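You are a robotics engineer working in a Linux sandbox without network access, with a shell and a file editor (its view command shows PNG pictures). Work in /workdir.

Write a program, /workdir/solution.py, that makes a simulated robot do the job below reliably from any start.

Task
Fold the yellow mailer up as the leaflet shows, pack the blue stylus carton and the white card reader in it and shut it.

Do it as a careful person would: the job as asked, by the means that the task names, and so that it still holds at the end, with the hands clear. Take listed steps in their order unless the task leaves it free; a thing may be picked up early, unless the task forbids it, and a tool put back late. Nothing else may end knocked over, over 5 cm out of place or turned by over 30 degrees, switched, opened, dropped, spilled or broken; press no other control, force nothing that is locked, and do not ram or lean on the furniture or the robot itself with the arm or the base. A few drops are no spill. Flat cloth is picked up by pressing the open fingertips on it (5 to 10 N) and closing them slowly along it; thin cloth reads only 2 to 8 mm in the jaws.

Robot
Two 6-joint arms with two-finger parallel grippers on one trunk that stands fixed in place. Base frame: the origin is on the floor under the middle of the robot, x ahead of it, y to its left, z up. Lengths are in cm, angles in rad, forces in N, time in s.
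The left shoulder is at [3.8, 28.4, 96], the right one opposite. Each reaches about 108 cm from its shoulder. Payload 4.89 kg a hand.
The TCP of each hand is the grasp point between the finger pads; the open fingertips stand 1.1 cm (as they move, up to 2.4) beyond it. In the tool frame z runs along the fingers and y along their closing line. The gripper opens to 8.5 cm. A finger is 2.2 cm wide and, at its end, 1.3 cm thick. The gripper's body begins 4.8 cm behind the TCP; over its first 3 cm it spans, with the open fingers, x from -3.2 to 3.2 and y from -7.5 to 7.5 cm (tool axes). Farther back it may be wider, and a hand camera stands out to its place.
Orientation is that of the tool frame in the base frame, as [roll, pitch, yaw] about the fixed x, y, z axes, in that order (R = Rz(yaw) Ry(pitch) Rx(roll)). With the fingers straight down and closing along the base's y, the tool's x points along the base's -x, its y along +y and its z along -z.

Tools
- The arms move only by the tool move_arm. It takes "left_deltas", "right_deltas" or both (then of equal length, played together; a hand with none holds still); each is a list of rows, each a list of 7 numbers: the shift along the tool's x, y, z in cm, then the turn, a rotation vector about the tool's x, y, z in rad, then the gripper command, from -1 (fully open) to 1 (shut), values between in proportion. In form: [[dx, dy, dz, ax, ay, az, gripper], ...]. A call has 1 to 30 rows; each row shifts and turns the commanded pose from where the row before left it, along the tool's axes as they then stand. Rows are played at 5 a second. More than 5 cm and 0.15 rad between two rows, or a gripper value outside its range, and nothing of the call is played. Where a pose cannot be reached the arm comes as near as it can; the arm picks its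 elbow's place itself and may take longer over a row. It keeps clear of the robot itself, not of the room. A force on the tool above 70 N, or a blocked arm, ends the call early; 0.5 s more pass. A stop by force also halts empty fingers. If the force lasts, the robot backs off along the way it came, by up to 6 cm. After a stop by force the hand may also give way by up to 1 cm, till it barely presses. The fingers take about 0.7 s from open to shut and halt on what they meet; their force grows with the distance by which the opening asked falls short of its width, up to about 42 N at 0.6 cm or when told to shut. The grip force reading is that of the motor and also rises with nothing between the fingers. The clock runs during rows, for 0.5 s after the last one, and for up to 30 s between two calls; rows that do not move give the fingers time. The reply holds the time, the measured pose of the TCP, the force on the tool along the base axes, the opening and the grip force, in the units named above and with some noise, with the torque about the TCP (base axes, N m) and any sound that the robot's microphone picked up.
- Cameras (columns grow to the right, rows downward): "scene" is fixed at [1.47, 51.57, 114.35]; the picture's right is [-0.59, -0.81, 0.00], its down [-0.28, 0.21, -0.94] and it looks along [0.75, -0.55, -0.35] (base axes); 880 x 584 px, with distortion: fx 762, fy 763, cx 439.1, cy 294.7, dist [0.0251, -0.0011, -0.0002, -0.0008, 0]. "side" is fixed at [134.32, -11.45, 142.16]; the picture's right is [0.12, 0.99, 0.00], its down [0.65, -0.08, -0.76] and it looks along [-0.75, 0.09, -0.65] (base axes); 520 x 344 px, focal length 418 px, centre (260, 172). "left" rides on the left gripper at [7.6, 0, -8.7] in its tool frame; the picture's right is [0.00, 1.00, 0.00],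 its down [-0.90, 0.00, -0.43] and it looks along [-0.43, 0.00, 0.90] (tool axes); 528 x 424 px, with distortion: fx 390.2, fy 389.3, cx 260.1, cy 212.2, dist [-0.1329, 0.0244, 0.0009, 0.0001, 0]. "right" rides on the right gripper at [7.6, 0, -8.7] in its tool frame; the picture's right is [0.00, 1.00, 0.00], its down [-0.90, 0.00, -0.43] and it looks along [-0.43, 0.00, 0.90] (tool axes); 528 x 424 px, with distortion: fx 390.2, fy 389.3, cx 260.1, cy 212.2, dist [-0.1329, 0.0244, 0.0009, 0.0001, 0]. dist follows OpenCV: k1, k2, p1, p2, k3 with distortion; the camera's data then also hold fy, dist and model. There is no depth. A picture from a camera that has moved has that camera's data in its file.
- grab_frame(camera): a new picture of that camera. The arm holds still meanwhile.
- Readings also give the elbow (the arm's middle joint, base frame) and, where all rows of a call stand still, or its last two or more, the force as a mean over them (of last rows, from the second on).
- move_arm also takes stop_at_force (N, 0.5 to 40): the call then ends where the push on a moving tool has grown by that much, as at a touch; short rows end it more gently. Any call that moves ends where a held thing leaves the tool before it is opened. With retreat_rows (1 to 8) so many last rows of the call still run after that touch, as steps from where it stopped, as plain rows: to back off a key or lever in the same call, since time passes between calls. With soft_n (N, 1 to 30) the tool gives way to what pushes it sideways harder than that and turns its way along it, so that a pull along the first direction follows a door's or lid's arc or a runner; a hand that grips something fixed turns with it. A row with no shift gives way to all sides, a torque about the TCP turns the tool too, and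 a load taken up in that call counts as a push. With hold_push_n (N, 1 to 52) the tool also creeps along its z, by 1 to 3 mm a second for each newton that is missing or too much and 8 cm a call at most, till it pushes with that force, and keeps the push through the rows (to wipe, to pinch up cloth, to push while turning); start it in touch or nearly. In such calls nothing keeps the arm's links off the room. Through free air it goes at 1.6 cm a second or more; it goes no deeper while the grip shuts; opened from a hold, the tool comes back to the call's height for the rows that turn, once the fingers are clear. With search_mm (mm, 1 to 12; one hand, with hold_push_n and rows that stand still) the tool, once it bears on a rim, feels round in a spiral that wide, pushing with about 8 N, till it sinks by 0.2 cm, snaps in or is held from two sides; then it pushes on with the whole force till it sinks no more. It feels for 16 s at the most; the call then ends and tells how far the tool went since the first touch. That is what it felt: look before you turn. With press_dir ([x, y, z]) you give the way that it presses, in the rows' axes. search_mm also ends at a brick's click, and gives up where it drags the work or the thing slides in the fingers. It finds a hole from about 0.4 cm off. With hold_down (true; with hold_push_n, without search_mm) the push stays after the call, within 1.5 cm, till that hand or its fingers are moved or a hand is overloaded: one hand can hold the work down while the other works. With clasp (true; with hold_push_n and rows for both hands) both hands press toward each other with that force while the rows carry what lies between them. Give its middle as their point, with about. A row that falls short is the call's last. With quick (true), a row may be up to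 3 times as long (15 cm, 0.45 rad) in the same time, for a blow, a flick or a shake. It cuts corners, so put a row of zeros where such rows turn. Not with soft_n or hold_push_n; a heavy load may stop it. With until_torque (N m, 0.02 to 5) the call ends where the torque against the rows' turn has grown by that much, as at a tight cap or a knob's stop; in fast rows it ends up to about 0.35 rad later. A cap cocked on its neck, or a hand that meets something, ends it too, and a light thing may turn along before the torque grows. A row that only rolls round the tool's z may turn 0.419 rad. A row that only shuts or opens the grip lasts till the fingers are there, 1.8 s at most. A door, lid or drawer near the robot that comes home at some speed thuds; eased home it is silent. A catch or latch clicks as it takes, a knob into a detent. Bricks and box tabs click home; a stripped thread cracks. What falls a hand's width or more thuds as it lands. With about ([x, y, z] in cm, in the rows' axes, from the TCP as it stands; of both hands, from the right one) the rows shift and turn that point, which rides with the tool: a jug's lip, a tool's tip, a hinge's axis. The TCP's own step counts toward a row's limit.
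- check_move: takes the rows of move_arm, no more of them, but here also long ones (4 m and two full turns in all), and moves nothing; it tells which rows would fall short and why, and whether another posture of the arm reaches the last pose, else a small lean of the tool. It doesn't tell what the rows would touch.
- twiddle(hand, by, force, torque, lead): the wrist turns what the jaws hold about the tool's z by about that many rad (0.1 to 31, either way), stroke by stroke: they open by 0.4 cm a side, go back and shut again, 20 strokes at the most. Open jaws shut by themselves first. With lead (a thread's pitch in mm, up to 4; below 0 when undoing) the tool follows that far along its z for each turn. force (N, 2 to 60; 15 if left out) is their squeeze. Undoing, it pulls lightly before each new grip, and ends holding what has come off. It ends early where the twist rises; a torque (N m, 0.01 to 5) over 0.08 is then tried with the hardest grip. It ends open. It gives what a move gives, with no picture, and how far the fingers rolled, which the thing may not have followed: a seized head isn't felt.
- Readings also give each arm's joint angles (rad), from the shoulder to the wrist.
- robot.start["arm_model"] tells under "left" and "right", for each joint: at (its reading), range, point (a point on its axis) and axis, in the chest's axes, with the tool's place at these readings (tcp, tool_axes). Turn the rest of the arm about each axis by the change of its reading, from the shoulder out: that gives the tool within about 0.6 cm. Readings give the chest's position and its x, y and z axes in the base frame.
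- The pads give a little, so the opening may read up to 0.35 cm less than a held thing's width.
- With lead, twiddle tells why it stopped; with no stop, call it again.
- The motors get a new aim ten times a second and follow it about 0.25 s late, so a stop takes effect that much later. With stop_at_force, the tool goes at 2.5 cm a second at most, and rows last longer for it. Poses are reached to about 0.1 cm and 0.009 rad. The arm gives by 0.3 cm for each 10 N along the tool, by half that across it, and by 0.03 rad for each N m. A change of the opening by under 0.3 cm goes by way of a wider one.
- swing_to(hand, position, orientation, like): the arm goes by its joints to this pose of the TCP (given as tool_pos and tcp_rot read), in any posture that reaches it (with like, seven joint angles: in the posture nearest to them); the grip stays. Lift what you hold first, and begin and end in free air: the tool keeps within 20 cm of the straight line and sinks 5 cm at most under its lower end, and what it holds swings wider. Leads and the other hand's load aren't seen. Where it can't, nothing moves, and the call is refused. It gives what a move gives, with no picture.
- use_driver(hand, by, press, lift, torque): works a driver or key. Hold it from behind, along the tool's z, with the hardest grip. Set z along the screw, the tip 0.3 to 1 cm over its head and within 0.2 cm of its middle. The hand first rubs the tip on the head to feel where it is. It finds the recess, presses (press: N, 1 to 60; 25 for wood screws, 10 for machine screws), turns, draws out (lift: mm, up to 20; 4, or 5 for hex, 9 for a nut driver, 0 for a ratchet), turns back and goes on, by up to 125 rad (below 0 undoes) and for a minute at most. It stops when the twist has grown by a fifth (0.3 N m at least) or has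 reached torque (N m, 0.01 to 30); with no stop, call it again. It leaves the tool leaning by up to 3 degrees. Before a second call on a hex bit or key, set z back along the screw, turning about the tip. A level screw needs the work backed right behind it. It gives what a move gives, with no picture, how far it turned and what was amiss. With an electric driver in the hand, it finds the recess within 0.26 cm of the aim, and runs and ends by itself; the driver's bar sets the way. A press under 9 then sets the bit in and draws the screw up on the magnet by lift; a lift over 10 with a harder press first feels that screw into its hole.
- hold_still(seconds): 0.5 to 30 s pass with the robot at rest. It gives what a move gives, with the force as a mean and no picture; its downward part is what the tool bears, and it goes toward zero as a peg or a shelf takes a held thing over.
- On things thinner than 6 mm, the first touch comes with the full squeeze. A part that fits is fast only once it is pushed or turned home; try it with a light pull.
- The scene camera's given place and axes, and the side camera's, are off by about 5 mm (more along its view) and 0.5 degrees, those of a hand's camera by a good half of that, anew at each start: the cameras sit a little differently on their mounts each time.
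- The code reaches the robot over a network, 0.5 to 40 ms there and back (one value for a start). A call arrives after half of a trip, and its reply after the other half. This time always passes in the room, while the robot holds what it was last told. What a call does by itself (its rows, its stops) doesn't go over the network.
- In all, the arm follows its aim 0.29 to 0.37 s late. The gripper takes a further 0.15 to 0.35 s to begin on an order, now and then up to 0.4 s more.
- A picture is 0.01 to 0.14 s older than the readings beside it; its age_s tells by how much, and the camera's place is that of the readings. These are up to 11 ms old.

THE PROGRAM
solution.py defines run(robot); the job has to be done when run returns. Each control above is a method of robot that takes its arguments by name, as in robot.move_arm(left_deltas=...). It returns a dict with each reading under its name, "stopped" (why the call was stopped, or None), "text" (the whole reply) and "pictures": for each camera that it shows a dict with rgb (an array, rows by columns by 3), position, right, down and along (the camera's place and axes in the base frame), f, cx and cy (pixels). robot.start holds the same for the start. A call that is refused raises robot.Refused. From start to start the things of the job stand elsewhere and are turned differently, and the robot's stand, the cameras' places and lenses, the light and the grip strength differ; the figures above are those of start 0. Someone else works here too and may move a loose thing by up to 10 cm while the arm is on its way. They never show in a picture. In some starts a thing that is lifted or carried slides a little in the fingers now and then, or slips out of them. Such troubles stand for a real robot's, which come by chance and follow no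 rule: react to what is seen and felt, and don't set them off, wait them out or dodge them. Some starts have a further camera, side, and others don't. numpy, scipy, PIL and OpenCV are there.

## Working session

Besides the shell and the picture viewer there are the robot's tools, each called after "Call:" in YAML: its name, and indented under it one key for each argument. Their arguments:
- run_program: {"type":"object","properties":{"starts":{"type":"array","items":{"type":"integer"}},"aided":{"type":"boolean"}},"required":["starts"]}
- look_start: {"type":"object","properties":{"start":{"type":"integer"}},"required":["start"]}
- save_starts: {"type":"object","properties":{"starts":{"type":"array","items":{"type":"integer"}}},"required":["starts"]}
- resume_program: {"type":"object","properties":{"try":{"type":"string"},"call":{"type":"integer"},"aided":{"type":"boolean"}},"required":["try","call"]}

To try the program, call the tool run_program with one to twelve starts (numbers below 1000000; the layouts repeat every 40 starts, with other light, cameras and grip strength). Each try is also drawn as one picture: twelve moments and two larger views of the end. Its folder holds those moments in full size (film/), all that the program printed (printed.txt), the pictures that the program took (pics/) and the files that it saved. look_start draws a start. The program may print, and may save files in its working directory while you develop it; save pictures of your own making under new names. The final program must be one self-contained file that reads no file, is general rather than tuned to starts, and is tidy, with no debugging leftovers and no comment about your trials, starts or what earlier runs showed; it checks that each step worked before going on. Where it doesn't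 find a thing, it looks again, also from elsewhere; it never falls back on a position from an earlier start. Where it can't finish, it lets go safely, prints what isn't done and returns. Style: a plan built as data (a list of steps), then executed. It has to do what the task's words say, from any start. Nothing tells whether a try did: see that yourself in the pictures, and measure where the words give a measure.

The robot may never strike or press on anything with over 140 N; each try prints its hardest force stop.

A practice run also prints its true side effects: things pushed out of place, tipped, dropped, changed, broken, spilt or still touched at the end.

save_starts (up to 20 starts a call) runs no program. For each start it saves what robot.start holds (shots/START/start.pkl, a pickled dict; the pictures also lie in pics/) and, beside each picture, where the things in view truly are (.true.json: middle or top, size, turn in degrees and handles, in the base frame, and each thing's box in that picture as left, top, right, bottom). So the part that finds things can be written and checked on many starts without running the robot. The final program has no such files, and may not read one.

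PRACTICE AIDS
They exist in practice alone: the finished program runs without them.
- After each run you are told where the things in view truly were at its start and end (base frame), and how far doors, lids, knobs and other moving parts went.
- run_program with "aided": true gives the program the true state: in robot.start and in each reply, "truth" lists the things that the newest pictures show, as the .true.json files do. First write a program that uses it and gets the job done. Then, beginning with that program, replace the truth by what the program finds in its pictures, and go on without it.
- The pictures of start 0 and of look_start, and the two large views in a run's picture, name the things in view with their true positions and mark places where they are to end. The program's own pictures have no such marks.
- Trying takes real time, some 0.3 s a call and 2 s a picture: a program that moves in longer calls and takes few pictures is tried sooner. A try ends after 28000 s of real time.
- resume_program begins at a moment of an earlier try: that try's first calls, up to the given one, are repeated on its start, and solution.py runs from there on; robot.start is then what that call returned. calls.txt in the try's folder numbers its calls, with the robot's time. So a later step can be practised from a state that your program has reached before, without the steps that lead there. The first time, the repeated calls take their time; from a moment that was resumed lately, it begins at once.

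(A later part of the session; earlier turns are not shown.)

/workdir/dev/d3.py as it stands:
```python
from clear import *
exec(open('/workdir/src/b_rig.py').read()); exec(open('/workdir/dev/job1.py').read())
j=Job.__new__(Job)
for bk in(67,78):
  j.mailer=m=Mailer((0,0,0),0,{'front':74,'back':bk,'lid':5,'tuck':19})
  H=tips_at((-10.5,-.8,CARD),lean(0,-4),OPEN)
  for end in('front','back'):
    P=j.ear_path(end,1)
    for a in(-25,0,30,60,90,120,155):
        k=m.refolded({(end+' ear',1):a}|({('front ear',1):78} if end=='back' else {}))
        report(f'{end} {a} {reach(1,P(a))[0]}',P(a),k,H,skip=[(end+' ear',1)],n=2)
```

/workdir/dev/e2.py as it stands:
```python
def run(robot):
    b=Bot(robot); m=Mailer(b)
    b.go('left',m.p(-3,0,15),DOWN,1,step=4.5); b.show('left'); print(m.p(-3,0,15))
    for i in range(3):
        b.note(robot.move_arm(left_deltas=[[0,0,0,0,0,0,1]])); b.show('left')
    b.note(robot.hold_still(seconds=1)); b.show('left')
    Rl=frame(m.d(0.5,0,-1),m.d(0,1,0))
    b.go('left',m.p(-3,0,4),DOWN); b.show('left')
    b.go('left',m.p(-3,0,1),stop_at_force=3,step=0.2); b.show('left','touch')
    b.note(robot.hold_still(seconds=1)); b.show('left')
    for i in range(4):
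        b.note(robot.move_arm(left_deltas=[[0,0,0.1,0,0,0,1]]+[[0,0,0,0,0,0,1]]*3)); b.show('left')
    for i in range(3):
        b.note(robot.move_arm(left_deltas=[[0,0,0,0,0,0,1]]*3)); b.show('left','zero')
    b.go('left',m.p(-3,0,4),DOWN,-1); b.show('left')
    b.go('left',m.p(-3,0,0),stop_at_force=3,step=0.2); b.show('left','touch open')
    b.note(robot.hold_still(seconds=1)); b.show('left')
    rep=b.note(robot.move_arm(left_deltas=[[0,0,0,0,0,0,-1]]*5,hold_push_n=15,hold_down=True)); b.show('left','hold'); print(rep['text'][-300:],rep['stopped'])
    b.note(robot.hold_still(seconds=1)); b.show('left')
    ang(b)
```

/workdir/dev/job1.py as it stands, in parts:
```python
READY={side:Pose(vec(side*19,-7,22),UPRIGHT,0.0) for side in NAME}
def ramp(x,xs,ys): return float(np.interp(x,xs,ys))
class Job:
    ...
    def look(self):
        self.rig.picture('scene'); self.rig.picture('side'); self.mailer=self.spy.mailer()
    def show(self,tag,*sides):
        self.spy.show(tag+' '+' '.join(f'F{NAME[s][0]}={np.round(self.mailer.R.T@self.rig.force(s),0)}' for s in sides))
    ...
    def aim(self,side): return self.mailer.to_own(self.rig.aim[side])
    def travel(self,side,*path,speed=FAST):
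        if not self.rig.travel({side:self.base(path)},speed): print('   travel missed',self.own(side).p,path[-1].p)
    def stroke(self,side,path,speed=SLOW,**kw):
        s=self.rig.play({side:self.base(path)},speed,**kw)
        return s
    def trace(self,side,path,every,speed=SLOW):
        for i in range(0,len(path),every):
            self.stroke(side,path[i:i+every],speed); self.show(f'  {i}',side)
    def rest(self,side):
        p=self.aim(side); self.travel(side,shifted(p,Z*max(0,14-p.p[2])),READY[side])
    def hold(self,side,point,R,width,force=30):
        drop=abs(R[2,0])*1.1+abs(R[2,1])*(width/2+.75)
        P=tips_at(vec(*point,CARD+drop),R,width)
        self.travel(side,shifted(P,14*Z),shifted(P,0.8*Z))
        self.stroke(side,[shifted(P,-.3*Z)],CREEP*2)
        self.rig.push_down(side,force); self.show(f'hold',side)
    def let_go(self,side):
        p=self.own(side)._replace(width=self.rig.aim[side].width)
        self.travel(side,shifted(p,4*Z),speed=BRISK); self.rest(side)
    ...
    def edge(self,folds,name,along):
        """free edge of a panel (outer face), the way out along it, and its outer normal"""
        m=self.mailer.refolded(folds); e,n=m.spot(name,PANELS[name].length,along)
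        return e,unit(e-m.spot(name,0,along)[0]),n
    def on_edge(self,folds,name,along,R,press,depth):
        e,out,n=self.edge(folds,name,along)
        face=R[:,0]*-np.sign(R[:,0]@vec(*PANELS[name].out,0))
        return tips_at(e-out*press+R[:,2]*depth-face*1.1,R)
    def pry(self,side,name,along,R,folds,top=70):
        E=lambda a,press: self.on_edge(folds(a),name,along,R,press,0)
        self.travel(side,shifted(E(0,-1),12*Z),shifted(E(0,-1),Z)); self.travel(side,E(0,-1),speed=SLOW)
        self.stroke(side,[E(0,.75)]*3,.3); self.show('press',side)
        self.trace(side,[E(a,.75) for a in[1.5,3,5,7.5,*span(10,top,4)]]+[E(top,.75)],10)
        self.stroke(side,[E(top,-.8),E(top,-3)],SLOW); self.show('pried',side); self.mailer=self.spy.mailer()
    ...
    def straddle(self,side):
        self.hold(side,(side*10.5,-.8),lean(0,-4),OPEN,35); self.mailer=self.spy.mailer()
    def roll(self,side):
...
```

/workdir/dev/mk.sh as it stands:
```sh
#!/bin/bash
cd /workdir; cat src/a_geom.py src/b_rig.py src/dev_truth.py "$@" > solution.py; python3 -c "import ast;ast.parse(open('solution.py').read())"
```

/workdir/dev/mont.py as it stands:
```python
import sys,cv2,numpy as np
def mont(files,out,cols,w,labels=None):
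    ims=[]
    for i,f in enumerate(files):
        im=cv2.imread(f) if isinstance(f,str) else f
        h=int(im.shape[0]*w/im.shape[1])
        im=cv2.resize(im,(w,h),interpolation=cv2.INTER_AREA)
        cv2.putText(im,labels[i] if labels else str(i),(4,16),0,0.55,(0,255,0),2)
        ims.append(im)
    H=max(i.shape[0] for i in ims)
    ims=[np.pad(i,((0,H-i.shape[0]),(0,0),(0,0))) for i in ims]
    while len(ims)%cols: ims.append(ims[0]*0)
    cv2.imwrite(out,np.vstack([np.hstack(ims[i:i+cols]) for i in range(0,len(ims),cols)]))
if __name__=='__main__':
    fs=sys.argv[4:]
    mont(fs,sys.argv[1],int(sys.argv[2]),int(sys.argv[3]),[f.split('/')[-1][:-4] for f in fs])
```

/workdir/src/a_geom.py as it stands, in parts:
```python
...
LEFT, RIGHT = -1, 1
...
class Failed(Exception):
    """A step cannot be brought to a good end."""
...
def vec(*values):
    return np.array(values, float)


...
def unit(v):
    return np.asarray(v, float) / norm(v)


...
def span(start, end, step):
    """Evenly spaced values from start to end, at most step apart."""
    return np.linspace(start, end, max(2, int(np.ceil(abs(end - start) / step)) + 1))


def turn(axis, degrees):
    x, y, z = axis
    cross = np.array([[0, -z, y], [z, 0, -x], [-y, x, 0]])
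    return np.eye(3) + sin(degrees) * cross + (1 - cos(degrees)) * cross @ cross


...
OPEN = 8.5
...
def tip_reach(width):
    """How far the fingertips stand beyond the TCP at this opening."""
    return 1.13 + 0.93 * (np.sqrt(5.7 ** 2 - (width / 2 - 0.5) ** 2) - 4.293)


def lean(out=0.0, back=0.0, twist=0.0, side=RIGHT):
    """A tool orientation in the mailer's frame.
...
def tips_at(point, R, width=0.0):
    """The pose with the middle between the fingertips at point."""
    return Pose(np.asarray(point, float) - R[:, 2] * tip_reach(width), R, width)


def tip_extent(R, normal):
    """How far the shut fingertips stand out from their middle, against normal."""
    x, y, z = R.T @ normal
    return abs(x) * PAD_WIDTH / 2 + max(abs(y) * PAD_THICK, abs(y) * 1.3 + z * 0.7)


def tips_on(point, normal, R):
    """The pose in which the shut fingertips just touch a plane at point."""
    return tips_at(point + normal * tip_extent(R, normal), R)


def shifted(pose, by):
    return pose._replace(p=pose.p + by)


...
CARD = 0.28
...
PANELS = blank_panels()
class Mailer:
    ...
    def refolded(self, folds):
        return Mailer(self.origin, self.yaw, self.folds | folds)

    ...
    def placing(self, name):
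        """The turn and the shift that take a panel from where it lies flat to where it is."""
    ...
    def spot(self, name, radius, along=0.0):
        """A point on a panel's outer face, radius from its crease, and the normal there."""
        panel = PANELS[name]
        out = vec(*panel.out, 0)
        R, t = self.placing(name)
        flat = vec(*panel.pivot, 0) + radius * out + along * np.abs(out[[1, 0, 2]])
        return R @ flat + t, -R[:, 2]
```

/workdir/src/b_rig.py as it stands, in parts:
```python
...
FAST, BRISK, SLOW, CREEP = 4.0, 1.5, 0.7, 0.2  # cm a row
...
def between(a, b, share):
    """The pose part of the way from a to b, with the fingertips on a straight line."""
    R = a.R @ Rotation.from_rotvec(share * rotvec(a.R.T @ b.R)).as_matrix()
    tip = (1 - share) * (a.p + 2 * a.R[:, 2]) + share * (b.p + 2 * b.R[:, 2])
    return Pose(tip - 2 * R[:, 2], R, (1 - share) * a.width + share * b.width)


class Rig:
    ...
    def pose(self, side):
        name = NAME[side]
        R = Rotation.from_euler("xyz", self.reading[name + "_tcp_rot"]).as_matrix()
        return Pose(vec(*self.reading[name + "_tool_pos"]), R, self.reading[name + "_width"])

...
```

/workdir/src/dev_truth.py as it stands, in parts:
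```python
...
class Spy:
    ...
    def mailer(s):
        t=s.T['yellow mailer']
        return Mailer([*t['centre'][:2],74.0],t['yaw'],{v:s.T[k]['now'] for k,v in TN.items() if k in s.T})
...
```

```bash
cd /workdir
python3 - <<'E'
s=open('dev/job1.py').read()
head=s[:s.index("    def pry(")]
head=head.replace("""        for i in range(0,len(path),every):""","""        if not LOUD: every=99
        for i in range(0,len(path),every):""").replace("self.show(f'  {i}',side)","self.show(f'  {i}',side)").replace("def ramp(","LOUD=False\ndef ramp(")
s=head+'''    def above_table(self,pose,gap=.15):
        low=(pose.p+pose.R[:,2]*tip_reach(0))[2]-tip_extent(pose.R,Z)
        return shifted(pose,pose.R[:,2]*max(0,gap-low)/pose.R[2,2])
    def pry(self,side,name,along,R,top=75):
        E=lambda a,press: self.on_edge({name:a},name,along,R,press,0)
        self.travel(side,shifted(E(0,-1),12*Z),shifted(E(0,-1),Z)); self.travel(side,E(0,-1),speed=SLOW)
        self.stroke(side,[E(0,.7)]*3,.3); self.show('press',side)
        self.stroke(side,[E(a,.7) for a in[1.5,3,5,7.5,*span(10,top,4)]]+[E(top,.7)]); self.show('top',side)
        self.stroke(side,[E(top,-.8),E(top,-3)],SLOW); self.show('pried'); self.mailer=self.spy.mailer()
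    def front(self):
        self.hold(LEFT,(-1,2.8),lean(0,25,0),OPEN,35); self.mailer=m=self.spy.mailer()
        U=3.2
        self.pry(RIGHT,'front',U,lean()); m=self.mailer; a0=m.folds['front']
        R=lean(0,-30); E=lambda a,press: self.above_table(self.on_edge({'front':a},'front',U,R,press,1.4))
        away=shifted(E(a0,0),-1.5*Y)
        self.travel(RIGHT,shifted(away,6*Z),away,speed=BRISK)
        P=lambda a: tips_on(*m.refolded({'front':a}).spot('front',4.3,U),lean(ramp(a,(90,150),(0,8)),ramp(a,(140,170),(-30,-15))))
        self.stroke(RIGHT,[E(a,ramp(a,(45,60),(.25,0))) for a in span(a0,58,4)]+[P(a) for a in span(62,130,8)])
        for i in range(2):
            self.stroke(RIGHT,[P(a) for a in span(130,166,5)]+[P(166)]*2); self.show('held',RIGHT)
            self.stroke(RIGHT,[P(a) for a in span(166,70,10)],BRISK); self.show('free')
            if i==0: self.stroke(RIGHT,[P(a) for a in span(70,130,10)],BRISK)
        self.rest(RIGHT); self.let_go(LEFT)
    def pinch_pose(self,folds,name,radius,along,R,width=0.0):
        """R as for the panel standing upright"""
        m=self.mailer.refolded(folds); p,n=m.spot(name,radius,along); out=PANELS[name].out
        return tips_at(p-n*CARD/2,m.placing(name)[0]@turn((out[1],-out[0],0),-90)@R,width)
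    def back(self):
        self.hold(RIGHT,(14.2,0),lean(40,0,90),7.8,45); self.mailer=m=self.spy.mailer()
        U=2.0
        self.travel(LEFT,READY[LEFT]._replace(p=vec(-12,18,22)))
        self.pry(LEFT,'tuck',3.5,lean()); m=self.mailer; a0=m.folds['tuck']
        R=lean(0,0,90,LEFT); W=5.5; D=2.3
        def E(a,press,w=W):
            e,out,n=self.edge({'tuck':a},'tuck',U); return tips_at(e-out*press-D*Z-Y*w/2,R,w)
        away=shifted(E(a0,0),.8*Y)
        self.travel(LEFT,shifted(away,8*Z),away,speed=BRISK)
        self.stroke(LEFT,[E(a,ramp(a,(60,85),(.25,0))) for a in span(a0,86,4)])
        G=lambda a: self.pinch_pose({'back':a,'lid':0,'tuck':max(0,86-a)},'tuck',5.18-D+.2,U,R)
        self.stroke(LEFT,[between(E(86,0),G(0),f) for f in(.3,.6,.8,1,1,1,1)]); self.show(f'pinched {self.rig.pose(LEFT).width}',LEFT)
        self.stroke(LEFT,[G(a) for a in span(0,130,4)]+[G(130)],BRISK); self.show('swung',LEFT)
        self.stroke(LEFT,[G(a) for a in span(130,72,5)],2.0)
        self.stroke(LEFT,[G(72)._replace(width=5)]*5); self.show('open',LEFT)
        self.travel(LEFT,shifted(self.aim(LEFT),6*Z)); self.mailer=m=self.spy.mailer(); a0=m.folds['back']-8
        P=lambda a: tips_on(*m.refolded({'back':a,'lid':0}).spot('back',ramp(a,(70,110,130),(14,7,4.5)),0),lean(10,ramp(a,(55,90,110,140,165),(38,20,15,0,-5)),0,LEFT))
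        self.travel(LEFT,shifted(P(a0),vec(-3,3,10)),P(a0))
        self.stroke(LEFT,[P(a) for a in span(a0,130,4)],BRISK); self.show('130',LEFT)
        for i in range(2):
            self.stroke(LEFT,[P(a) for a in span(130,166,5)]+[P(166)]*2); self.show('held',LEFT)
            self.stroke(LEFT,[P(a) for a in span(166,78,6)],BRISK); self.show('free')
            if i==0: self.stroke(LEFT,[P(a) for a in span(78,130,6)],BRISK)
        self.travel(LEFT,shifted(self.aim(LEFT),vec(-3,2,12)),shifted(self.aim(LEFT),vec(-22,0,12))); self.rest(LEFT); self.let_go(RIGHT); self.look(); self.show('back')
    def ear_path(self,end,side):
        m=self.mailer; name=(end+' ear',side); a0=m.folds[name]
        if end=='back':
            R=lambda a: lean(ramp(a,(50,110),(45,25)),ramp(a,(-50,0,30,70),(20,8,-5,-22)),ramp(a,(10,90),(80,0)),side); h=2.7
        else:
            R=lambda a: lean(ramp(a,(0,60,140),(20,20,0)),ramp(a,(-50,0,60,140),(-15,-20,-15,0)),0,side); h=-2.7
        return lambda a: tips_on(*m.refolded({name:a}).spot(name,3.4,np.sign(h)*ramp(a,(70,150),(abs(h),1.8))),R(a))
    def ear(self,end,side):
        P=self.ear_path(end,side); a0=self.mailer.folds[end+' ear',side]-18
        s=P(a0); self.travel(side,shifted(s,-9*s.R[:,2]),s)
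        self.stroke(side,[P(a) for a in span(a0,160,7)]+[P(160)],1.0); self.show('held',side)
        self.stroke(side,[P(a) for a in span(160,70,10)],BRISK)
        s=P(70); self.travel(side,shifted(s,-9*s.R[:,2]+side*X)); self.show(end)
    def straddle(self,side):
        self.hold(side,(side*10.5,-.8),lean(0,-10),OPEN,35); self.mailer=self.spy.mailer()
    def upright(self,side):
        m=self.mailer=self.spy.mailer()
        P=lambda a: tips_on(*m.refolded({'front':a}).spot('front',4.3,side*3),lean(10,-30,0,side))
        self.travel(side,shifted(P(55),10*Z),P(55)); self.stroke(side,[P(a) for a in span(55,97,6)]+[P(97),P(70)]); self.travel(side,shifted(P(70),vec(side*8,0,20)))
        P=lambda a: tips_on(*m.refolded({'back':a,'lid':0}).spot('back',14.5,side*3),lean(10,ramp(a,(60,100),(32,10)),0,side))
        self.travel(side,shifted(P(100),vec(side*8,0,14)),shifted(P(62),12*Z),P(62)); self.stroke(side,[P(a) for a in span(62,100,3)]+[P(100),P(80)],BRISK); self.show('upright')
        self.travel(side,shifted(P(80),12*Z),shifted(P(80),vec(side*20,0,12))); self.rest(side)
    def roll(self,side):
        outer,top,inner=[(n,side) for n in('outer','top','inner')]; V=-2.4
        def F(a,b): t=ramp(b,(30,130,180),(0,20,90)); return {outer:a,top:t,inner:b-t}
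        self.pry(side,inner,V,lean(0,0,90,side),85); m=self.mailer; b0=m.folds[top]+m.folds[inner]
        R=lean(30,0,90,side); E=lambda b,press: self.above_table(self.on_edge(F(0,b),inner,V,R,press,1.7))
        away=shifted(E(b0,0),1.5*side*X)
        self.travel(side,shifted(away,6*Z),away,speed=BRISK)
        B=lambda a: ramp(a,(0,20,50,88),(50,54,58,72))
        path=[E(b,.1) for b in span(b0,50,4)]
        path+=[tips_on(*m.refolded(F(a,B(a))).spot(inner,3.5,ramp(a,(30,70),(V,0))),lean(28,0,ramp(a,(20,65),(90,0)),side)) for a in span(8,72,4)]
        self.trace(side,path,6,1.0)
        def G(a,b,spare):
            p,n=m.refolded(F(a,b)).spot(inner,3.6,0); R=lean(min(28,.6*(180-b)),0,0,side); across=unit(side*X-R[:,2]*(R[:,2]@(side*X)))
            w=(8.97+spare-side*p[0])/abs(across[0])*ramp(a,(72,80),(0,1))
            return tips_at(p+across*w/2,R,w)
        path=[G(a,B(a),ramp(a,(80,88),(2,.8))) for a in span(74,88,2)]
        path+=[G(ramp(b,(72,100),(88,90)),b,ramp(b,(85,105),(.8,0))) for b in span(76,180,4)]
        for i in range(0,len(path),6): self.stroke(side,path[i:i+6],.5); self.show(f' r{i}',side)
        P=G(90,180,0)
        self.stroke(side,[P._replace(width=0)]*5); self.show(f'pinched {self.rig.pose(side).width}',side)
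        self.stroke(side,[shifted(P,-.7*Z)._replace(width=0)]*5,.3); self.show(f'down {self.rig.pose(side).width}',side)
        self.stroke(side,[P._replace(width=6)]*7); self.show(f'open',side)
'''
open('dev/job1.py','w').write(s)
E
cat > dev/r.py <<'E'
def run(robot):
    j=Job(robot); j.front(); j.back()
    j.straddle(LEFT); j.ear('front',RIGHT); j.ear('back',RIGHT); j.rest(RIGHT); j.let_go(LEFT); j.look()
    j.straddle(RIGHT); j.ear('front',LEFT); j.ear('back',LEFT); j.rest(LEFT); j.look(); j.show('ears'); j.upright(LEFT); j.look(); j.show('up')
    j.roll(LEFT)
E
dev/mk.sh dev/job1.py dev/r.py
cd dev; sed -i "s/for bk in(67,78)/for bk in(90,)/; s/'front':74/'front':90/; s/(-25,0,30/(-50,0,30/; s/lean(0,-4)/lean(0,-10)/" d3.py; echo "report('H',H,m,skip=['base',('outer',-1),('top',-1),'table'],n=4)" >> d3.py; python3 d3.py
```

```text
front -50 True link-/front earR 1.6 ; pad-/table 2.3 || outer+/outer- 9.0
front 0 True link+/front earR 2.0 ; pad-/table 2.2 || outer+/outer- 10.6
front 30 True pad-/outerR 2.0 ; link+/front earR 2.1 || outer+/outer- 10.4
front 60 True knuckle+/front 1.8 ; knuckle+/front earR 1.9 || outer+/outer- 9.6
front 90 True link+/front earR 0.7 ; link+/front 1.0 || outer+/outer- 6.9
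front 120 True link+/front earR 0.3 ; box/wingR 0.7 || outer+/outer- 4.6
front 155 True body1/tuck -0.2 ; link-/front earR 0.1 || outer+/outer- 1.8
back -50 True outer+/wingR -0.3 ; link+/back earR 1.3 || pad+/outer- 14.4
back 0 True pad-/table 1.9 ; link+/back earR 2.1 || pad+/outer- 15.5
back 30 True pad-/outerR 1.6 ; pad-/table 1.9 || pad+/outer- 15.0
back 60 True pad-/outerR 1.6 ; pad-/table 1.9 || outer+/outer- 12.5
back 90 True pad_b+/front earR 0.4 ; pad-/outerR 1.6 || outer+/outer- 9.1
back 120 True link-/front earR 0.0 ; box/wingR 1.2 || outer+/outer- 6.5
back 155 True link-/front earR 0.2 ; box/wingR 0.3 || outer+/outer- 4.6
H pad+/innerL -0.2 ; link-/front 1.2 ; link-/front earL 1.5 ; box/wingL 1.5
```

```bash
cd /workdir && sed -i "s/(-15,-20,-15,0))/(-15,-20,-15,-8))/; s/(abs(h),1.8)/(abs(h),2.2)/" dev/job1.py && dev/mk.sh dev/job1.py dev/r.py
```

```text
(no output)
```

Call:
resume_program:
  try: "runs/013_start5"
  call: 25
  aided: true

```text
start 5: the program ran to its end; ended at 335 s after 110 calls; force stops 1, the hardest at 70 N; side effects: mailer is still touched; mailer right side is still touched; picture: runs/019_start5/film.png
truly, at the start (base frame, cm): yellow mailer middle [63.9, 6.0, 74.1], turned -26.0 degrees; blue stylus carton middle [102.6, -7.3, 74.8], turned -114.0 degrees; yellow mailer inside top [64.1, 6.3, 74.3], turned -26.0 degrees; white card reader middle [87.1, 9.8, 74.8], turned -92.0 degrees; yellow mailer right front ear middle [70.0, -5.9, 74.1], turned to -0.0 degrees (shut 90.0, open 0.0); yellow mailer front wall middle [60.4, -1.2, 74.1], turned to 0.0 degrees (shut 90.0, open 0.0); yellow mailer right outer wall middle [74.4, 0.8, 74.1], turned to -0.0 degrees (shut 90.0, open 0.0); yellow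 mailer right wall top middle [77.3, -0.7, 74.1], turned to -0.0 degrees (shut 90.0, open 0.0); yellow mailer right inner wall middle [80.2, -2.0, 74.1], turned to -0.0 degrees (shut 90.0, open 0.0); yellow mailer left lid wing middle [62.1, 24.6, 74.1], turned to 0.0 degrees (shut 90.0, open 0.0); yellow mailer tuck flap middle [74.2, 27.0, 74.1], turned to -0.0 degrees (shut 90.0, open 0.0); yellow mailer left front ear middle [50.8, 3.6, 74.1], turned to -0.0 degrees (shut 90.0, open 0.0); yellow mailer lid middle [70.9, 20.3, 74.1], turned to -0.0 degrees (shut 90.0, open 0.0); magnifying glass middle [66.5, -56.6, 82.9], turned -131.0 degrees; yellow mailer left back ear middle [57.7, 17.8, 74.1], turned to 0.0 degrees (shut 90.0, open 0.0); yellow mailer right back ear middle [77.0, 8.3, 74.1], turned to 0.0 degrees (shut 90.0, open 0.0)
truly, at the end (base frame, cm): yellow mailer middle [60.7, 11.6, 74.1], turned -84.0 degrees; blue stylus carton middle [102.6, -7.3, 74.8], turned -114.0 degrees; yellow mailer inside top [61.1, 11.6, 74.3], turned -84.0 degrees; white card reader middle [89.0, 4.3, 74.8], turned -57.0 degrees; yellow mailer right front ear middle [58.3, 1.9, 77.1], turned to 65.9 degrees (shut 90.0, open 0.0); yellow mailer right outer wall middle [61.9, -0.1, 74.1], turned to -0.1 degrees (shut 90.0, open 0.0); yellow mailer left front ear middle [56.1, 21.0, 77.1], turned to 53.0 degrees (shut 90.0, open 0.0); yellow mailer left outer wall middle [59.5, 23.3, 74.2], turned to 0.0 degrees (shut 90.0, open 0.0); yellow mailer left back ear middle [65.5, 22.8, 76.9], turned to -11.6 degrees (shut 90.0, open 0.0); yellow mailer right wall top middle [62.3, -3.3, 74.1], turned to 1.0 degrees (shut 90.0, open 0.0); yellow mailer right back ear middle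 [67.2, 1.4, 76.9], turned to 1.2 degrees (shut 90.0, open 0.0); yellow mailer left wall top middle [59.2, 26.5, 74.2], turned to -0.0 degrees (shut 90.0, open 0.0); yellow mailer left lid wing middle [65.8, 21.9, 84.9], turned to 0.2 degrees (shut 90.0, open 0.0); yellow mailer left inner wall middle [58.9, 28.9, 76.0], turned to 40.7 degrees (shut 90.0, open 0.0); yellow mailer front wall middle [55.3, 11.0, 77.0], turned to 84.9 degrees (shut 90.0, open 0.0); yellow mailer right inner wall middle [62.6, -6.5, 74.2], turned to 0.5 degrees (shut 90.0, open 0.0)
truly, parts that move: yellow mailer right front ear turns from 90 (shut) to 0 (open) degrees: -0 at the start, -74.5 to 89.8 on the way, 65.9 at the end; yellow mailer front wall turns from 90 (shut) to 0 (open) degrees: 0 at the start, 0 to 160 on the way, 84.9 at the end; yellow mailer right outer wall turns from 90 (shut) to 0 (open) degrees: -0 at the start, -6.4 to 0.4 on the way, -0.1 at the end; yellow mailer right wall top turns from 90 (shut) to 0 (open) degrees: -0 at the start, -0.7 to 5 on the way, 1 at the end; yellow mailer right inner wall turns from 90 (shut) to 0 (open) degrees: -0 at the start, -0 to 2.1 on the way, 0.5 at the end; yellow mailer left lid wing turns from 90 (shut) to 0 (open) degrees: 0 at the start, 0 to 0.2 on the way, 0.2 at the end; yellow mailer tuck flap turns from 90 (shut) to 0 (open) degrees: -0 at the start, -4.2 to 83.2 on the way, 15.1 at the end; yellow mailer left front ear turns from 90 (shut) to 0 (open) degrees: -0 at the start, -74.5 to 95.6 on the way, 53 at the end
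#5 hold Fl=[-4. -9. 35.]  @ 60.2 11.9 74.1 -88.0 0
#8 press Fr=[  3. -14.   4.]  @ 60.5 11.8 74.1 -87.0 0
#9 top Fr=[ 2. -9. 12.] front=69
#10 pried  front=32
#13 held Fr=[-0. -8.  9.] front=160 feL=-72 feR=-72
#14 free  front=83 feL=-34 feR=-34
#16 held Fr=[ 1. -9. 10.] front=160 feL=-74 feR=-74
#17 free  front=89 feL=-38 feR=-38
#23 hold Fr=[-1. -5. 44.] 
#27 press Fl=[-3. 13.  1.] 
#28 top Fl=[-2.  6.  6.] tuck=73
#29 pried  tuck=35
#32 pinched 0.28 Fl=[-1.  1.  1.] lid=3 tuck=83
#34 swung Fl=[-1.  2. -1.] back=128 lid=6 tuck=-4 outerR=-6 topR=5 innerR=2 @ 60.4 11.8 74.9 -86.0 1
#36 open Fl=[1. 0. 1.] back=64 lid=1 tuck=14 outerR=-1 topR=0 @ 60.4 11.8 74.2 -86.0 0
   ! 38 left hand out of reach, approached as far as the arm can: row 9 (row 9: joint 3 at its end (1 is at the shoulder); short by 0.8 cm and 0.105 rad)
   travel missed [-1.43 16.4  23.7 ] [-0.39 16.01 12.49]
#39 130 Fl=[-0.  0.  2.] back=129
#40 held Fl=[-0. 14. 25.] back=147 beL=-20 beR=-20
#41 free  back=80 beL=-9 beR=-9
#43 held Fl=[-1. 15. 21.] back=149 beL=-26 beR=-26
#44 free  back=84 beL=-12 beR=-12
   ! 47 stopped in row 5 (right hand): the held thing left the tool; the commanded pose is now the measured one
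#51 back  
#54 hold Fl=[-2. -7. 33.] 
   ! 56 stopped in row 30 (left hand): the force on the tool passed its limit at 70 N (the readings are from after the stop); the commanded pose is now the measured one
#56 held Fr=[ 1. -0. -0.] feR=90 @ 60.6 13.7 74.1 -86.0 0
#58 front  front=81 back=82 feR=66
#61 held Fr=[ 0. -1. -0.] beR=1
#63 back  
#71 hold Fr=[ 5. -7. 34.] 
#74 held Fl=[-37.  -1.  10.] front=93 feL=96 @ 60.5 11.2 74.1 -83.0 0
#76 front  front=89 feL=53 innerR=0
#79 held Fl=[-0.  1.  0.] 
#81 back  
#84 ears  
#89 upright  back=85 @ 60.7 11.5 74.1 -84.0 0
#93 up  
#96 press Fl=[-20.  -3.   1.] 
#97 top Fl=[-3. -5. 18.] innerL=83
#98 pried  innerL=41
#101   0 Fl=[1. 1. 1.] front=85
#102  r0 Fl=[-1. -0. -1.] 
#103  r6 Fl=[ 0. -1. -0.] 
#104  r12 Fl=[-1.  0. -1.] 
#105  r18 Fl=[ 0. -0.  0.] 
#106  r24 Fl=[-1.  0.  0.] 
#107  r30 Fl=[ 0. -0. -1.] 
#108 pinched 0.0 Fl=[1. 0. 0.] 
#109 down 0.0 Fl=[-0.  0.  1.] 
#110 open Fl=[-0. -0.  1.]
```

```bash
cd /workdir && ls runs/019_start5/film runs/019_start5/pics | tr '\n' ' '; sed -n '78,108p' runs/019_start5/calls.txt | tr '\n' ';'; python3 dev/mont.py pics/a.png 2 640 $(ls runs/019_start5/pics/*side.png | sed -n '2,5p')
```

```text
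runs/019_start5/film: 00_37s.png 01_48s.png 02_71s.png 03_92s.png 04_113s.png 05_139s.png 06_160s.png 07_179s.png 08_222s.png 09_257s.png 10_288s.png 11_335s.png  runs/019_start5/pics: 031_side.json 031_side.png 032_scene.json 032_scene.png 033_side.json 033_side.png 099_scene.json 099_scene.png 100_side.json 100_side.png 119_scene.json 119_scene.png 120_side.json 120_side.png 137_scene.json 137_scene.png 138_side.json 138_side.png 147_scene.json 147_scene.png 148_side.json 148_side.png 78 184.1 s move_arm;79 185.6 s move_arm;80 188.1 s move_arm;81 194.8 s move_arm;82 197.8 s move_arm;83 199.4 s move_arm;84 203.3 s move_arm;85 210.0 s move_arm;86 212.9 s move_arm;87 216.0 s move_arm;88 217.7 s move_arm;89 220.4 s move_arm;90 222.1 s move_arm;91 224.6 s move_arm;92 224.6 s grab_frame;93 224.6 s grab_frame;94 227.3 s move_arm;95 228.6 s move_arm;96 230.1 s move_arm;97 232.6 s move_arm;98 239.3 s move_arm;99 240.6 s move_arm;100 243.3 s move_arm;101 245.9 s move_arm;102 249.8 s move_arm;103 256.5 s move_arm;104 259.4 s move_arm;105 262.5 s move_arm;106 264.2 s move_arm;107 266.9 s move_arm;108 266.9 s grab_frame;
```

View /workdir/pics/a.png

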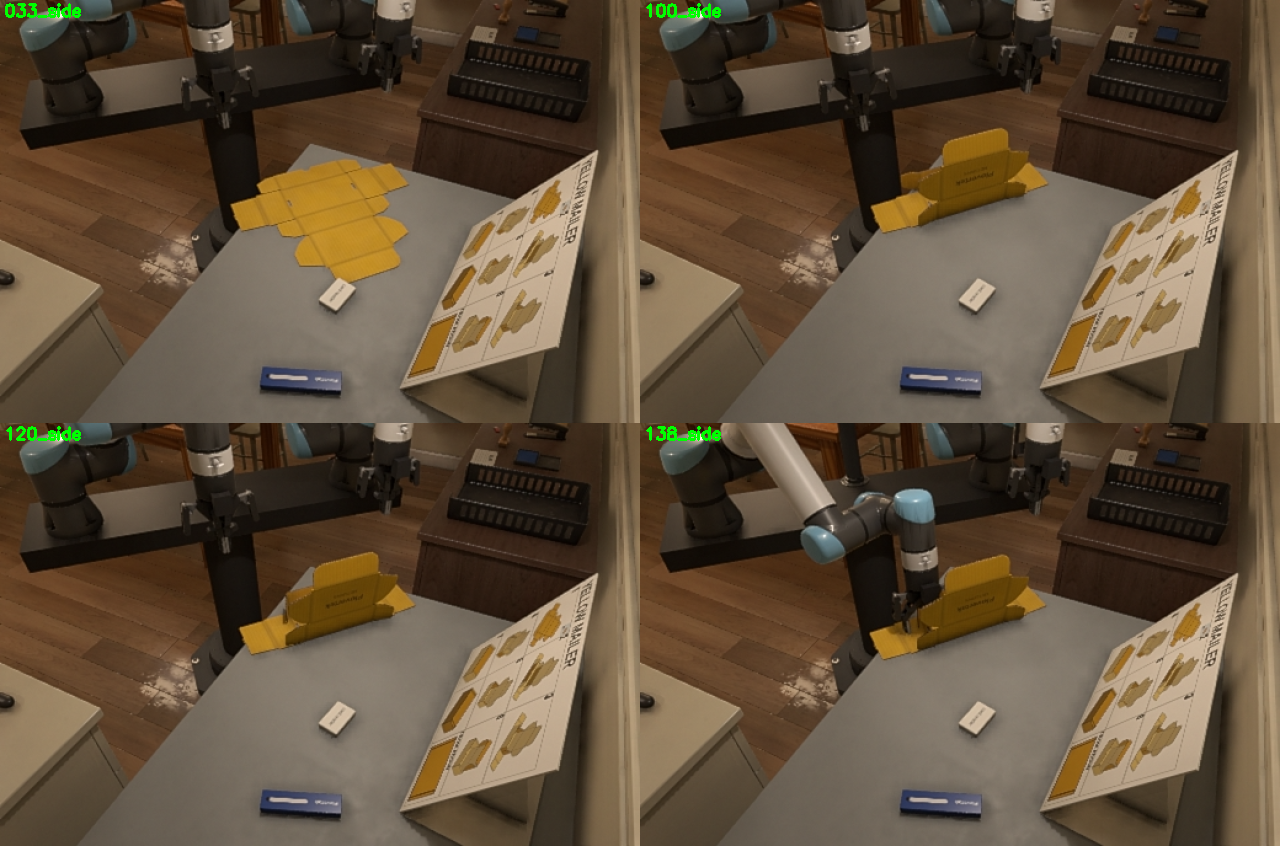

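```bash
cd /workdir && python3 - <<'E'
s=open('dev/job1.py').read()
a=s.index("    def front(self):"); b=s.index("    def pinch_pose")
s=s[:a]+'''    def front(self):
        U=4.0; self.mailer=self.spy.mailer()
        self.pry(LEFT,'front',5.5,lean()); m=self.mailer; a0=m.folds['front']
        R=lean(0,-30); E=lambda a,press: self.above_table(self.on_edge({'front':a},'front',U,R,press,1.4))
        away=shifted(E(a0,0),-1.5*Y)
        self.travel(LEFT,shifted(away,6*Z),away,speed=BRISK)
        P=lambda a: tips_on(*m.refolded({'front':a}).spot('front',4.3,U),lean(ramp(a,(90,150),(0,8)),ramp(a,(140,170),(-30,-18)),0,LEFT))
        self.stroke(LEFT,[E(a,ramp(a,(45,60),(.25,0))) for a in span(a0,58,4)]+[P(a) for a in span(62,130,8)])
        for i in range(2):
            self.stroke(LEFT,[P(a) for a in span(130,162,5)]+[P(162)]*2); self.show('held',LEFT)
            self.stroke(LEFT,[P(a) for a in span(162,70,10)],BRISK); self.show('free')
            if i==0: self.stroke(LEFT,[P(a) for a in span(70,130,10)],BRISK)
        self.rest(LEFT); self.let_go(RIGHT); self.look()
'''+s[b:]
s=s.replace("(14,7,4.5)),0),lean(10,ramp(a,(55,90,110,140,165),(38,20,15,0,-5)),0,LEFT))","(15,7,4.5)),0),lean(ramp(a,(70,110),(22,10)),ramp(a,(55,90,110,140,165),(28,20,15,0,-5)),0,LEFT))")
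s=s.replace("span(130,166,5)]+[P(166)]*2","span(130,162,5)]+[P(162)]*2").replace("span(166,78,6)","span(162,78,6)")
s=s.replace("self.rest(LEFT); self.let_go(RIGHT); self.look(); self.show('back')","self.rest(LEFT); self.look(); self.show('back')")
s=s.replace("ramp(a,(70,150),(abs(h),2.2))","ramp(a,(20,85),(1.9,2.8))")
s=s.replace("self.stroke(side,[P(a) for a in span(a0,160,7)]+[P(160)],1.0); self.show('held',side)","self.stroke(side,[P(a) for a in span(a0,160,7)]+[P(160)],1.0,stop_at_force=12); self.show('held',side)")
s=s.replace("        P=self.ear_path(end,side);","        self.mailer=self.spy.mailer(); P=self.ear_path(end,side);")
open('dev/job1.py','w').write(s)
E
sed -i 's/j.front(); j.back()/j.back(); j.front()/' dev/r.py; dev/mk.sh dev/job1.py dev/r.py
```

```text
(no output)
```

Call:
resume_program:
  try: "runs/013_start5"
  call: 25
  aided: true

```text
start 5: the program ran to its end; ended at 312 s after 106 calls; force stops 2, the hardest at 80 N; side effects: mailer is still touched; picture: runs/020_start5/film.png
truly, at the start (base frame, cm): yellow mailer middle [63.9, 6.0, 74.1], turned -26.0 degrees; blue stylus carton middle [102.6, -7.3, 74.8], turned -114.0 degrees; yellow mailer inside top [64.1, 6.3, 74.3], turned -26.0 degrees; white card reader middle [87.1, 9.8, 74.8], turned -92.0 degrees; yellow mailer right front ear middle [70.0, -5.9, 74.1], turned to -0.0 degrees (shut 90.0, open 0.0); yellow mailer front wall middle [60.4, -1.2, 74.1], turned to 0.0 degrees (shut 90.0, open 0.0); yellow mailer right outer wall middle [74.4, 0.8, 74.1], turned to -0.0 degrees (shut 90.0, open 0.0); yellow mailer right wall top middle [77.3, -0.7, 74.1], turned to -0.0 degrees (shut 90.0, open 0.0); yellow mailer right inner wall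 middle [80.2, -2.0, 74.1], turned to -0.0 degrees (shut 90.0, open 0.0); yellow mailer left lid wing middle [62.1, 24.6, 74.1], turned to 0.0 degrees (shut 90.0, open 0.0); yellow mailer tuck flap middle [74.2, 27.0, 74.1], turned to -0.0 degrees (shut 90.0, open 0.0); yellow mailer left front ear middle [50.8, 3.6, 74.1], turned to -0.0 degrees (shut 90.0, open 0.0); yellow mailer lid middle [70.9, 20.3, 74.1], turned to -0.0 degrees (shut 90.0, open 0.0); magnifying glass middle [66.5, -56.6, 82.9], turned -131.0 degrees; yellow mailer left back ear middle [57.7, 17.8, 74.1], turned to 0.0 degrees (shut 90.0, open 0.0); yellow mailer right back ear middle [77.0, 8.3, 74.1], turned to 0.0 degrees (shut 90.0, open 0.0)
truly, at the end (base frame, cm): yellow mailer middle [56.2, 16.5, 74.1], turned -93.0 degrees; blue stylus carton middle [102.6, -7.3, 74.8], turned -114.0 degrees; yellow mailer inside top [56.6, 16.5, 74.3], turned -93.0 degrees; white card reader middle [89.0, 4.2, 74.8], turned -57.0 degrees; yellow mailer left back ear middle [61.7, 26.9, 77.0], turned to 18.5 degrees (shut 90.0, open 0.0); yellow mailer left outer wall middle [56.8, 28.3, 74.2], turned to 0.0 degrees (shut 90.0, open 0.0); yellow mailer back wall middle [61.8, 16.2, 77.0], turned to 80.1 degrees (shut 90.0, open 0.0); yellow mailer right outer wall middle [55.6, 4.8, 74.1], turned to 0.0 degrees (shut 90.0, open 0.0); yellow mailer left wall top middle [57.0, 31.5, 74.2], turned to -0.0 degrees (shut 90.0, open 0.0); yellow mailer right back ear middle [61.5, 5.5, 76.8], turned to -6.2 degrees (shut 90.0, open 0.0); yellow mailer left lid wing middle [63.7, 25.9, 84.8], turned to -1.4 degrees (shut 90.0, open 0.0); yellow mailer front wall middle [48.2, 17.0, 74.2], turned to 0.1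 degrees (shut 90.0, open 0.0); yellow mailer left front ear middle [48.9, 27.7, 74.2], turned to 0.2 degrees (shut 90.0, open 0.0); yellow mailer right front ear middle [47.7, 6.2, 74.2], turned to -0.0 degrees (shut 90.0, open 0.0); yellow mailer left inner wall middle [57.2, 34.6, 74.2], turned to -0.0 degrees (shut 90.0, open 0.0); yellow mailer right wall top middle [55.4, 1.6, 74.2], turned to 0.0 degrees (shut 90.0, open 0.0)
truly, parts that move: yellow mailer right front ear turns from 90 (shut) to 0 (open) degrees: -0 at the start, -14.7 to 2.3 on the way, -0 at the end; yellow mailer front wall turns from 90 (shut) to 0 (open) degrees: 0 at the start, -13.1 to 6.5 on the way, 0.1 at the end; yellow mailer right outer wall turns from 90 (shut) to 0 (open) degrees: -0 at the start, -5.4 to 2.5 on the way, 0 at the end; yellow mailer right wall top turns from 90 (shut) to 0 (open) degrees: -0 at the start, -0.1 to 5.3 on the way, 0 at the end; yellow mailer right inner wall turns from 90 (shut) to 0 (open) degrees: -0 at the start, -0 to 1.4 on the way, 0.5 at the end; yellow mailer left lid wing turns from 90 (shut) to 0 (open) degrees: 0 at the start, -3.3 to 0.2 on the way, -1.4 at the end; yellow mailer tuck flap turns from 90 (shut) to 0 (open) degrees: -0 at the start, -3.4 to 82.2 on the way, 13 at the end; yellow mailer left front ear turns from 90 (shut) to 0 (open) degrees: -0 at the start, -0.3 to 1.7 on the way, 0.2 at the end
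#5 hold Fr=[-0. -6. 44.]  @ 60.2 11.9 74.2 -88.0 0
#9 press Fl=[-4. 15.  0.] 
#10 top Fl=[-0.  7.  9.] tuck=70
#11 pried  tuck=34
#14 pinched 0.32 Fl=[-0. -1.  1.] lid=3 tuck=82
#16 swung Fl=[-2.  3. -0.] back=127 lid=6 tuck=-3 outerR=-5 topR=5 @ 60.1 11.8 74.9 -87.0 1
#18 open Fl=[-1. -0. -0.] back=64 lid=1 tuck=14 outerR=-1 topR=0 @ 60.2 11.9 74.2 -87.0 0
#21 130 Fl=[-0.  1.  2.] back=128
#22 held Fl=[-1. 14. 22.] back=146 beL=-17 beR=-17
#23 free  back=78 beL=-8 beR=-8
#25 held Fl=[-1. 13. 17.] back=148 beL=-23 beR=-23
#26 free  back=83 beL=-10 beR=-10
#30 back  
#33 press Fl=[ -5. -14.   3.]  @ 60.5 11.9 74.2 -88.0 0
#34 top Fl=[-1.  1.  1.] front=6
#35 pried  
#38 held Fl=[-0.  0. -0.] 
#39 free  
#41 held Fl=[0. 0. 1.] 
#42 free  
   ! 44 stopped in row 5 (right hand): the held thing left the tool; the commanded pose is now the measured one
#51 hold Fl=[-3. -7. 34.] 
   ! 53 stopped in row 2 (right hand): the force on the tool passed its limit at 80 N (the readings are from after the stop); the commanded pose is now the measured one
#53 held Fr=[ 4. -6. 10.] front=-13 back=81 outerL=-4 innerL=2 feR=-15 @ 60.7 11.8 74.8 -89.0 3
#55 front  front=-2 back=78 outerL=0 feR=-3 @ 62.5 13.6 74.3 -96.0 1
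#58 held Fr=[ 0. -0. -0.] back=75 beR=-6 @ 61.5 21.6 74.3 -112.0 1
#60 back  
#68 hold Fr=[ 4. -2. 33.] front=0 feR=0 @ 61.4 21.8 74.1 -113.0 0
   ! 69 stopped in row 9 (left hand): the force on the tool passed its limit at 72 N (the readings are from after the stop); the commanded pose is now the measured one
   travel missed [-12.97  -8.4    2.78] [-12.19  -7.8    0.13]
#70 held Fl=[ 1. -1.  5.] 
#72 front  
   ! 73 the left wrist leant on something, up to 6 N
#75 held Fl=[-5.  1. -0.] back=84 beL=41 wingL=-3 feR=2 outerR=2 @ 57.8 18.2 74.5 -107.0 2
#77 back  beL=19 wingL=-2 feR=-0 outerR=-0 @ 57.4 18.4 74.1 -105.0 0
#80 ears  
#85 upright   @ 56.3 17.9 74.1 -94.0 0
#89 up  
#92 press Fl=[-3.  0.  0.] back=81 innerL=1 @ 56.2 17.1 74.1 -93.0 0
#93 top Fl=[0. 0. 0.]  @ 56.2 16.6 74.1 -93.0 0
#94 pried  
#97   0 Fl=[-0. -0.  0.] 
#98  r0 Fl=[ 0. -0.  0.] 
#99  r6 Fl=[1. 1. 1.] 
#100  r12 Fl=[ 0. -1.  0.] 
#101  r18 Fl=[0. 1. 0.] 
#102  r24 Fl=[ 0.  0. -0.] 
#103  r30 Fl=[ 1. -0.  1.] 
#104 pinched 0.02 Fl=[ 0. -1.  0.] 
#105 down 0.02 Fl=[ 0.  0. -0.] 
#106 open Fl=[-0.  0. -1.]
```

```bash
cd /workdir
python3 - <<'E'
s=open('dev/job1.py').read()
s=s.replace("""        U=4.0; self.mailer=self.spy.mailer()
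        self.pry(LEFT,'front',5.5,lean())""","""        U=3.2; self.hold(LEFT,(-1,2.8),lean(0,25,0),OPEN,35); self.mailer=self.spy.mailer()
        self.pry(RIGHT,'front',U,lean())""")
a=s.index("    def front(self):"); b=s.index("    def pinch_pose")
f=s[a:b]; i=f.index("self.pry(")
f=f[:i]+f[i:].replace('LEFT','RIGHT').replace("self.let_go(RIGHT); self.look()","self.let_go(LEFT); self.look(); self.need('front',82)")
s=s[:a]+f+s[b:]
s=s.replace("self.hold(RIGHT,(14.2,0),lean(40,0,90),7.8,45); self.mailer=m=self.spy.mailer()","self.hold(RIGHT,(4,.5),lean(30,0,90),4,35); self.mailer=m=self.spy.mailer()")
s=s.replace("""{self.rig.pose(LEFT).width}',LEFT)
""","""{self.rig.pose(LEFT).width}',LEFT)
        self.travel(RIGHT,shifted(self.aim(RIGHT),3*Z)); self.hold(RIGHT,(14.2,0),lean(40,0,90),7,35,3)
""")
s=s.replace("def hold(self,side,point,R,width,force=30):","def hold(self,side,point,R,width,force=30,high=14):").replace("shifted(P,14*Z),shifted(P,0.8*Z)","shifted(P,high*Z),shifted(P,0.8*Z)")
s=s.replace("self.rest(LEFT); self.look(); self.show('back')","self.rest(LEFT); self.let_go(RIGHT); self.look(); self.show('back'); self.need('back',80)")
s=s.replace("""        for i in range(2):
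            self.stroke(LEFT,[P(a) for a in span(130,162,5)]""","""        for i in range(3):
            self.stroke(LEFT,[P(a) for a in span(130,162,5)]""").replace("if i==0: self.stroke(LEFT,[P(a) for a in span(78,130,6)]","if i<2: self.stroke(LEFT,[P(a) for a in span(78,130,6)]")
s=s.replace("self.show('pried'); self.mailer=self.spy.mailer()","self.show('pried'); self.mailer=self.spy.mailer(); self.need(name,22)")
s=s.replace("+side*X)); self.show(end)","+side*X)); self.show(end); self.need((end+' ear',side),70)")
s=s.replace("    def straddle","    def need(self,name,a):\n        if self.spy.mailer().folds[name]<a: raise Failed(name)\n    def straddle")
open('dev/job1.py','w').write(s)
E
cat > dev/r.py <<'E'
def run(robot):
  try:
    j=Job(robot); j.front(); j.back()
    j.straddle(LEFT); j.ear('front',RIGHT); j.ear('back',RIGHT); j.rest(RIGHT); j.let_go(LEFT); j.look()
    j.straddle(RIGHT); j.ear('front',LEFT); j.ear('back',LEFT); j.rest(LEFT); j.look(); j.show('ears'); j.upright(LEFT); j.look(); j.show('up')
    j.roll(LEFT)
  except Failed as e: print('FAILED',e)
E
dev/mk.sh dev/job1.py dev/r.py
```

```text
(no output)
```

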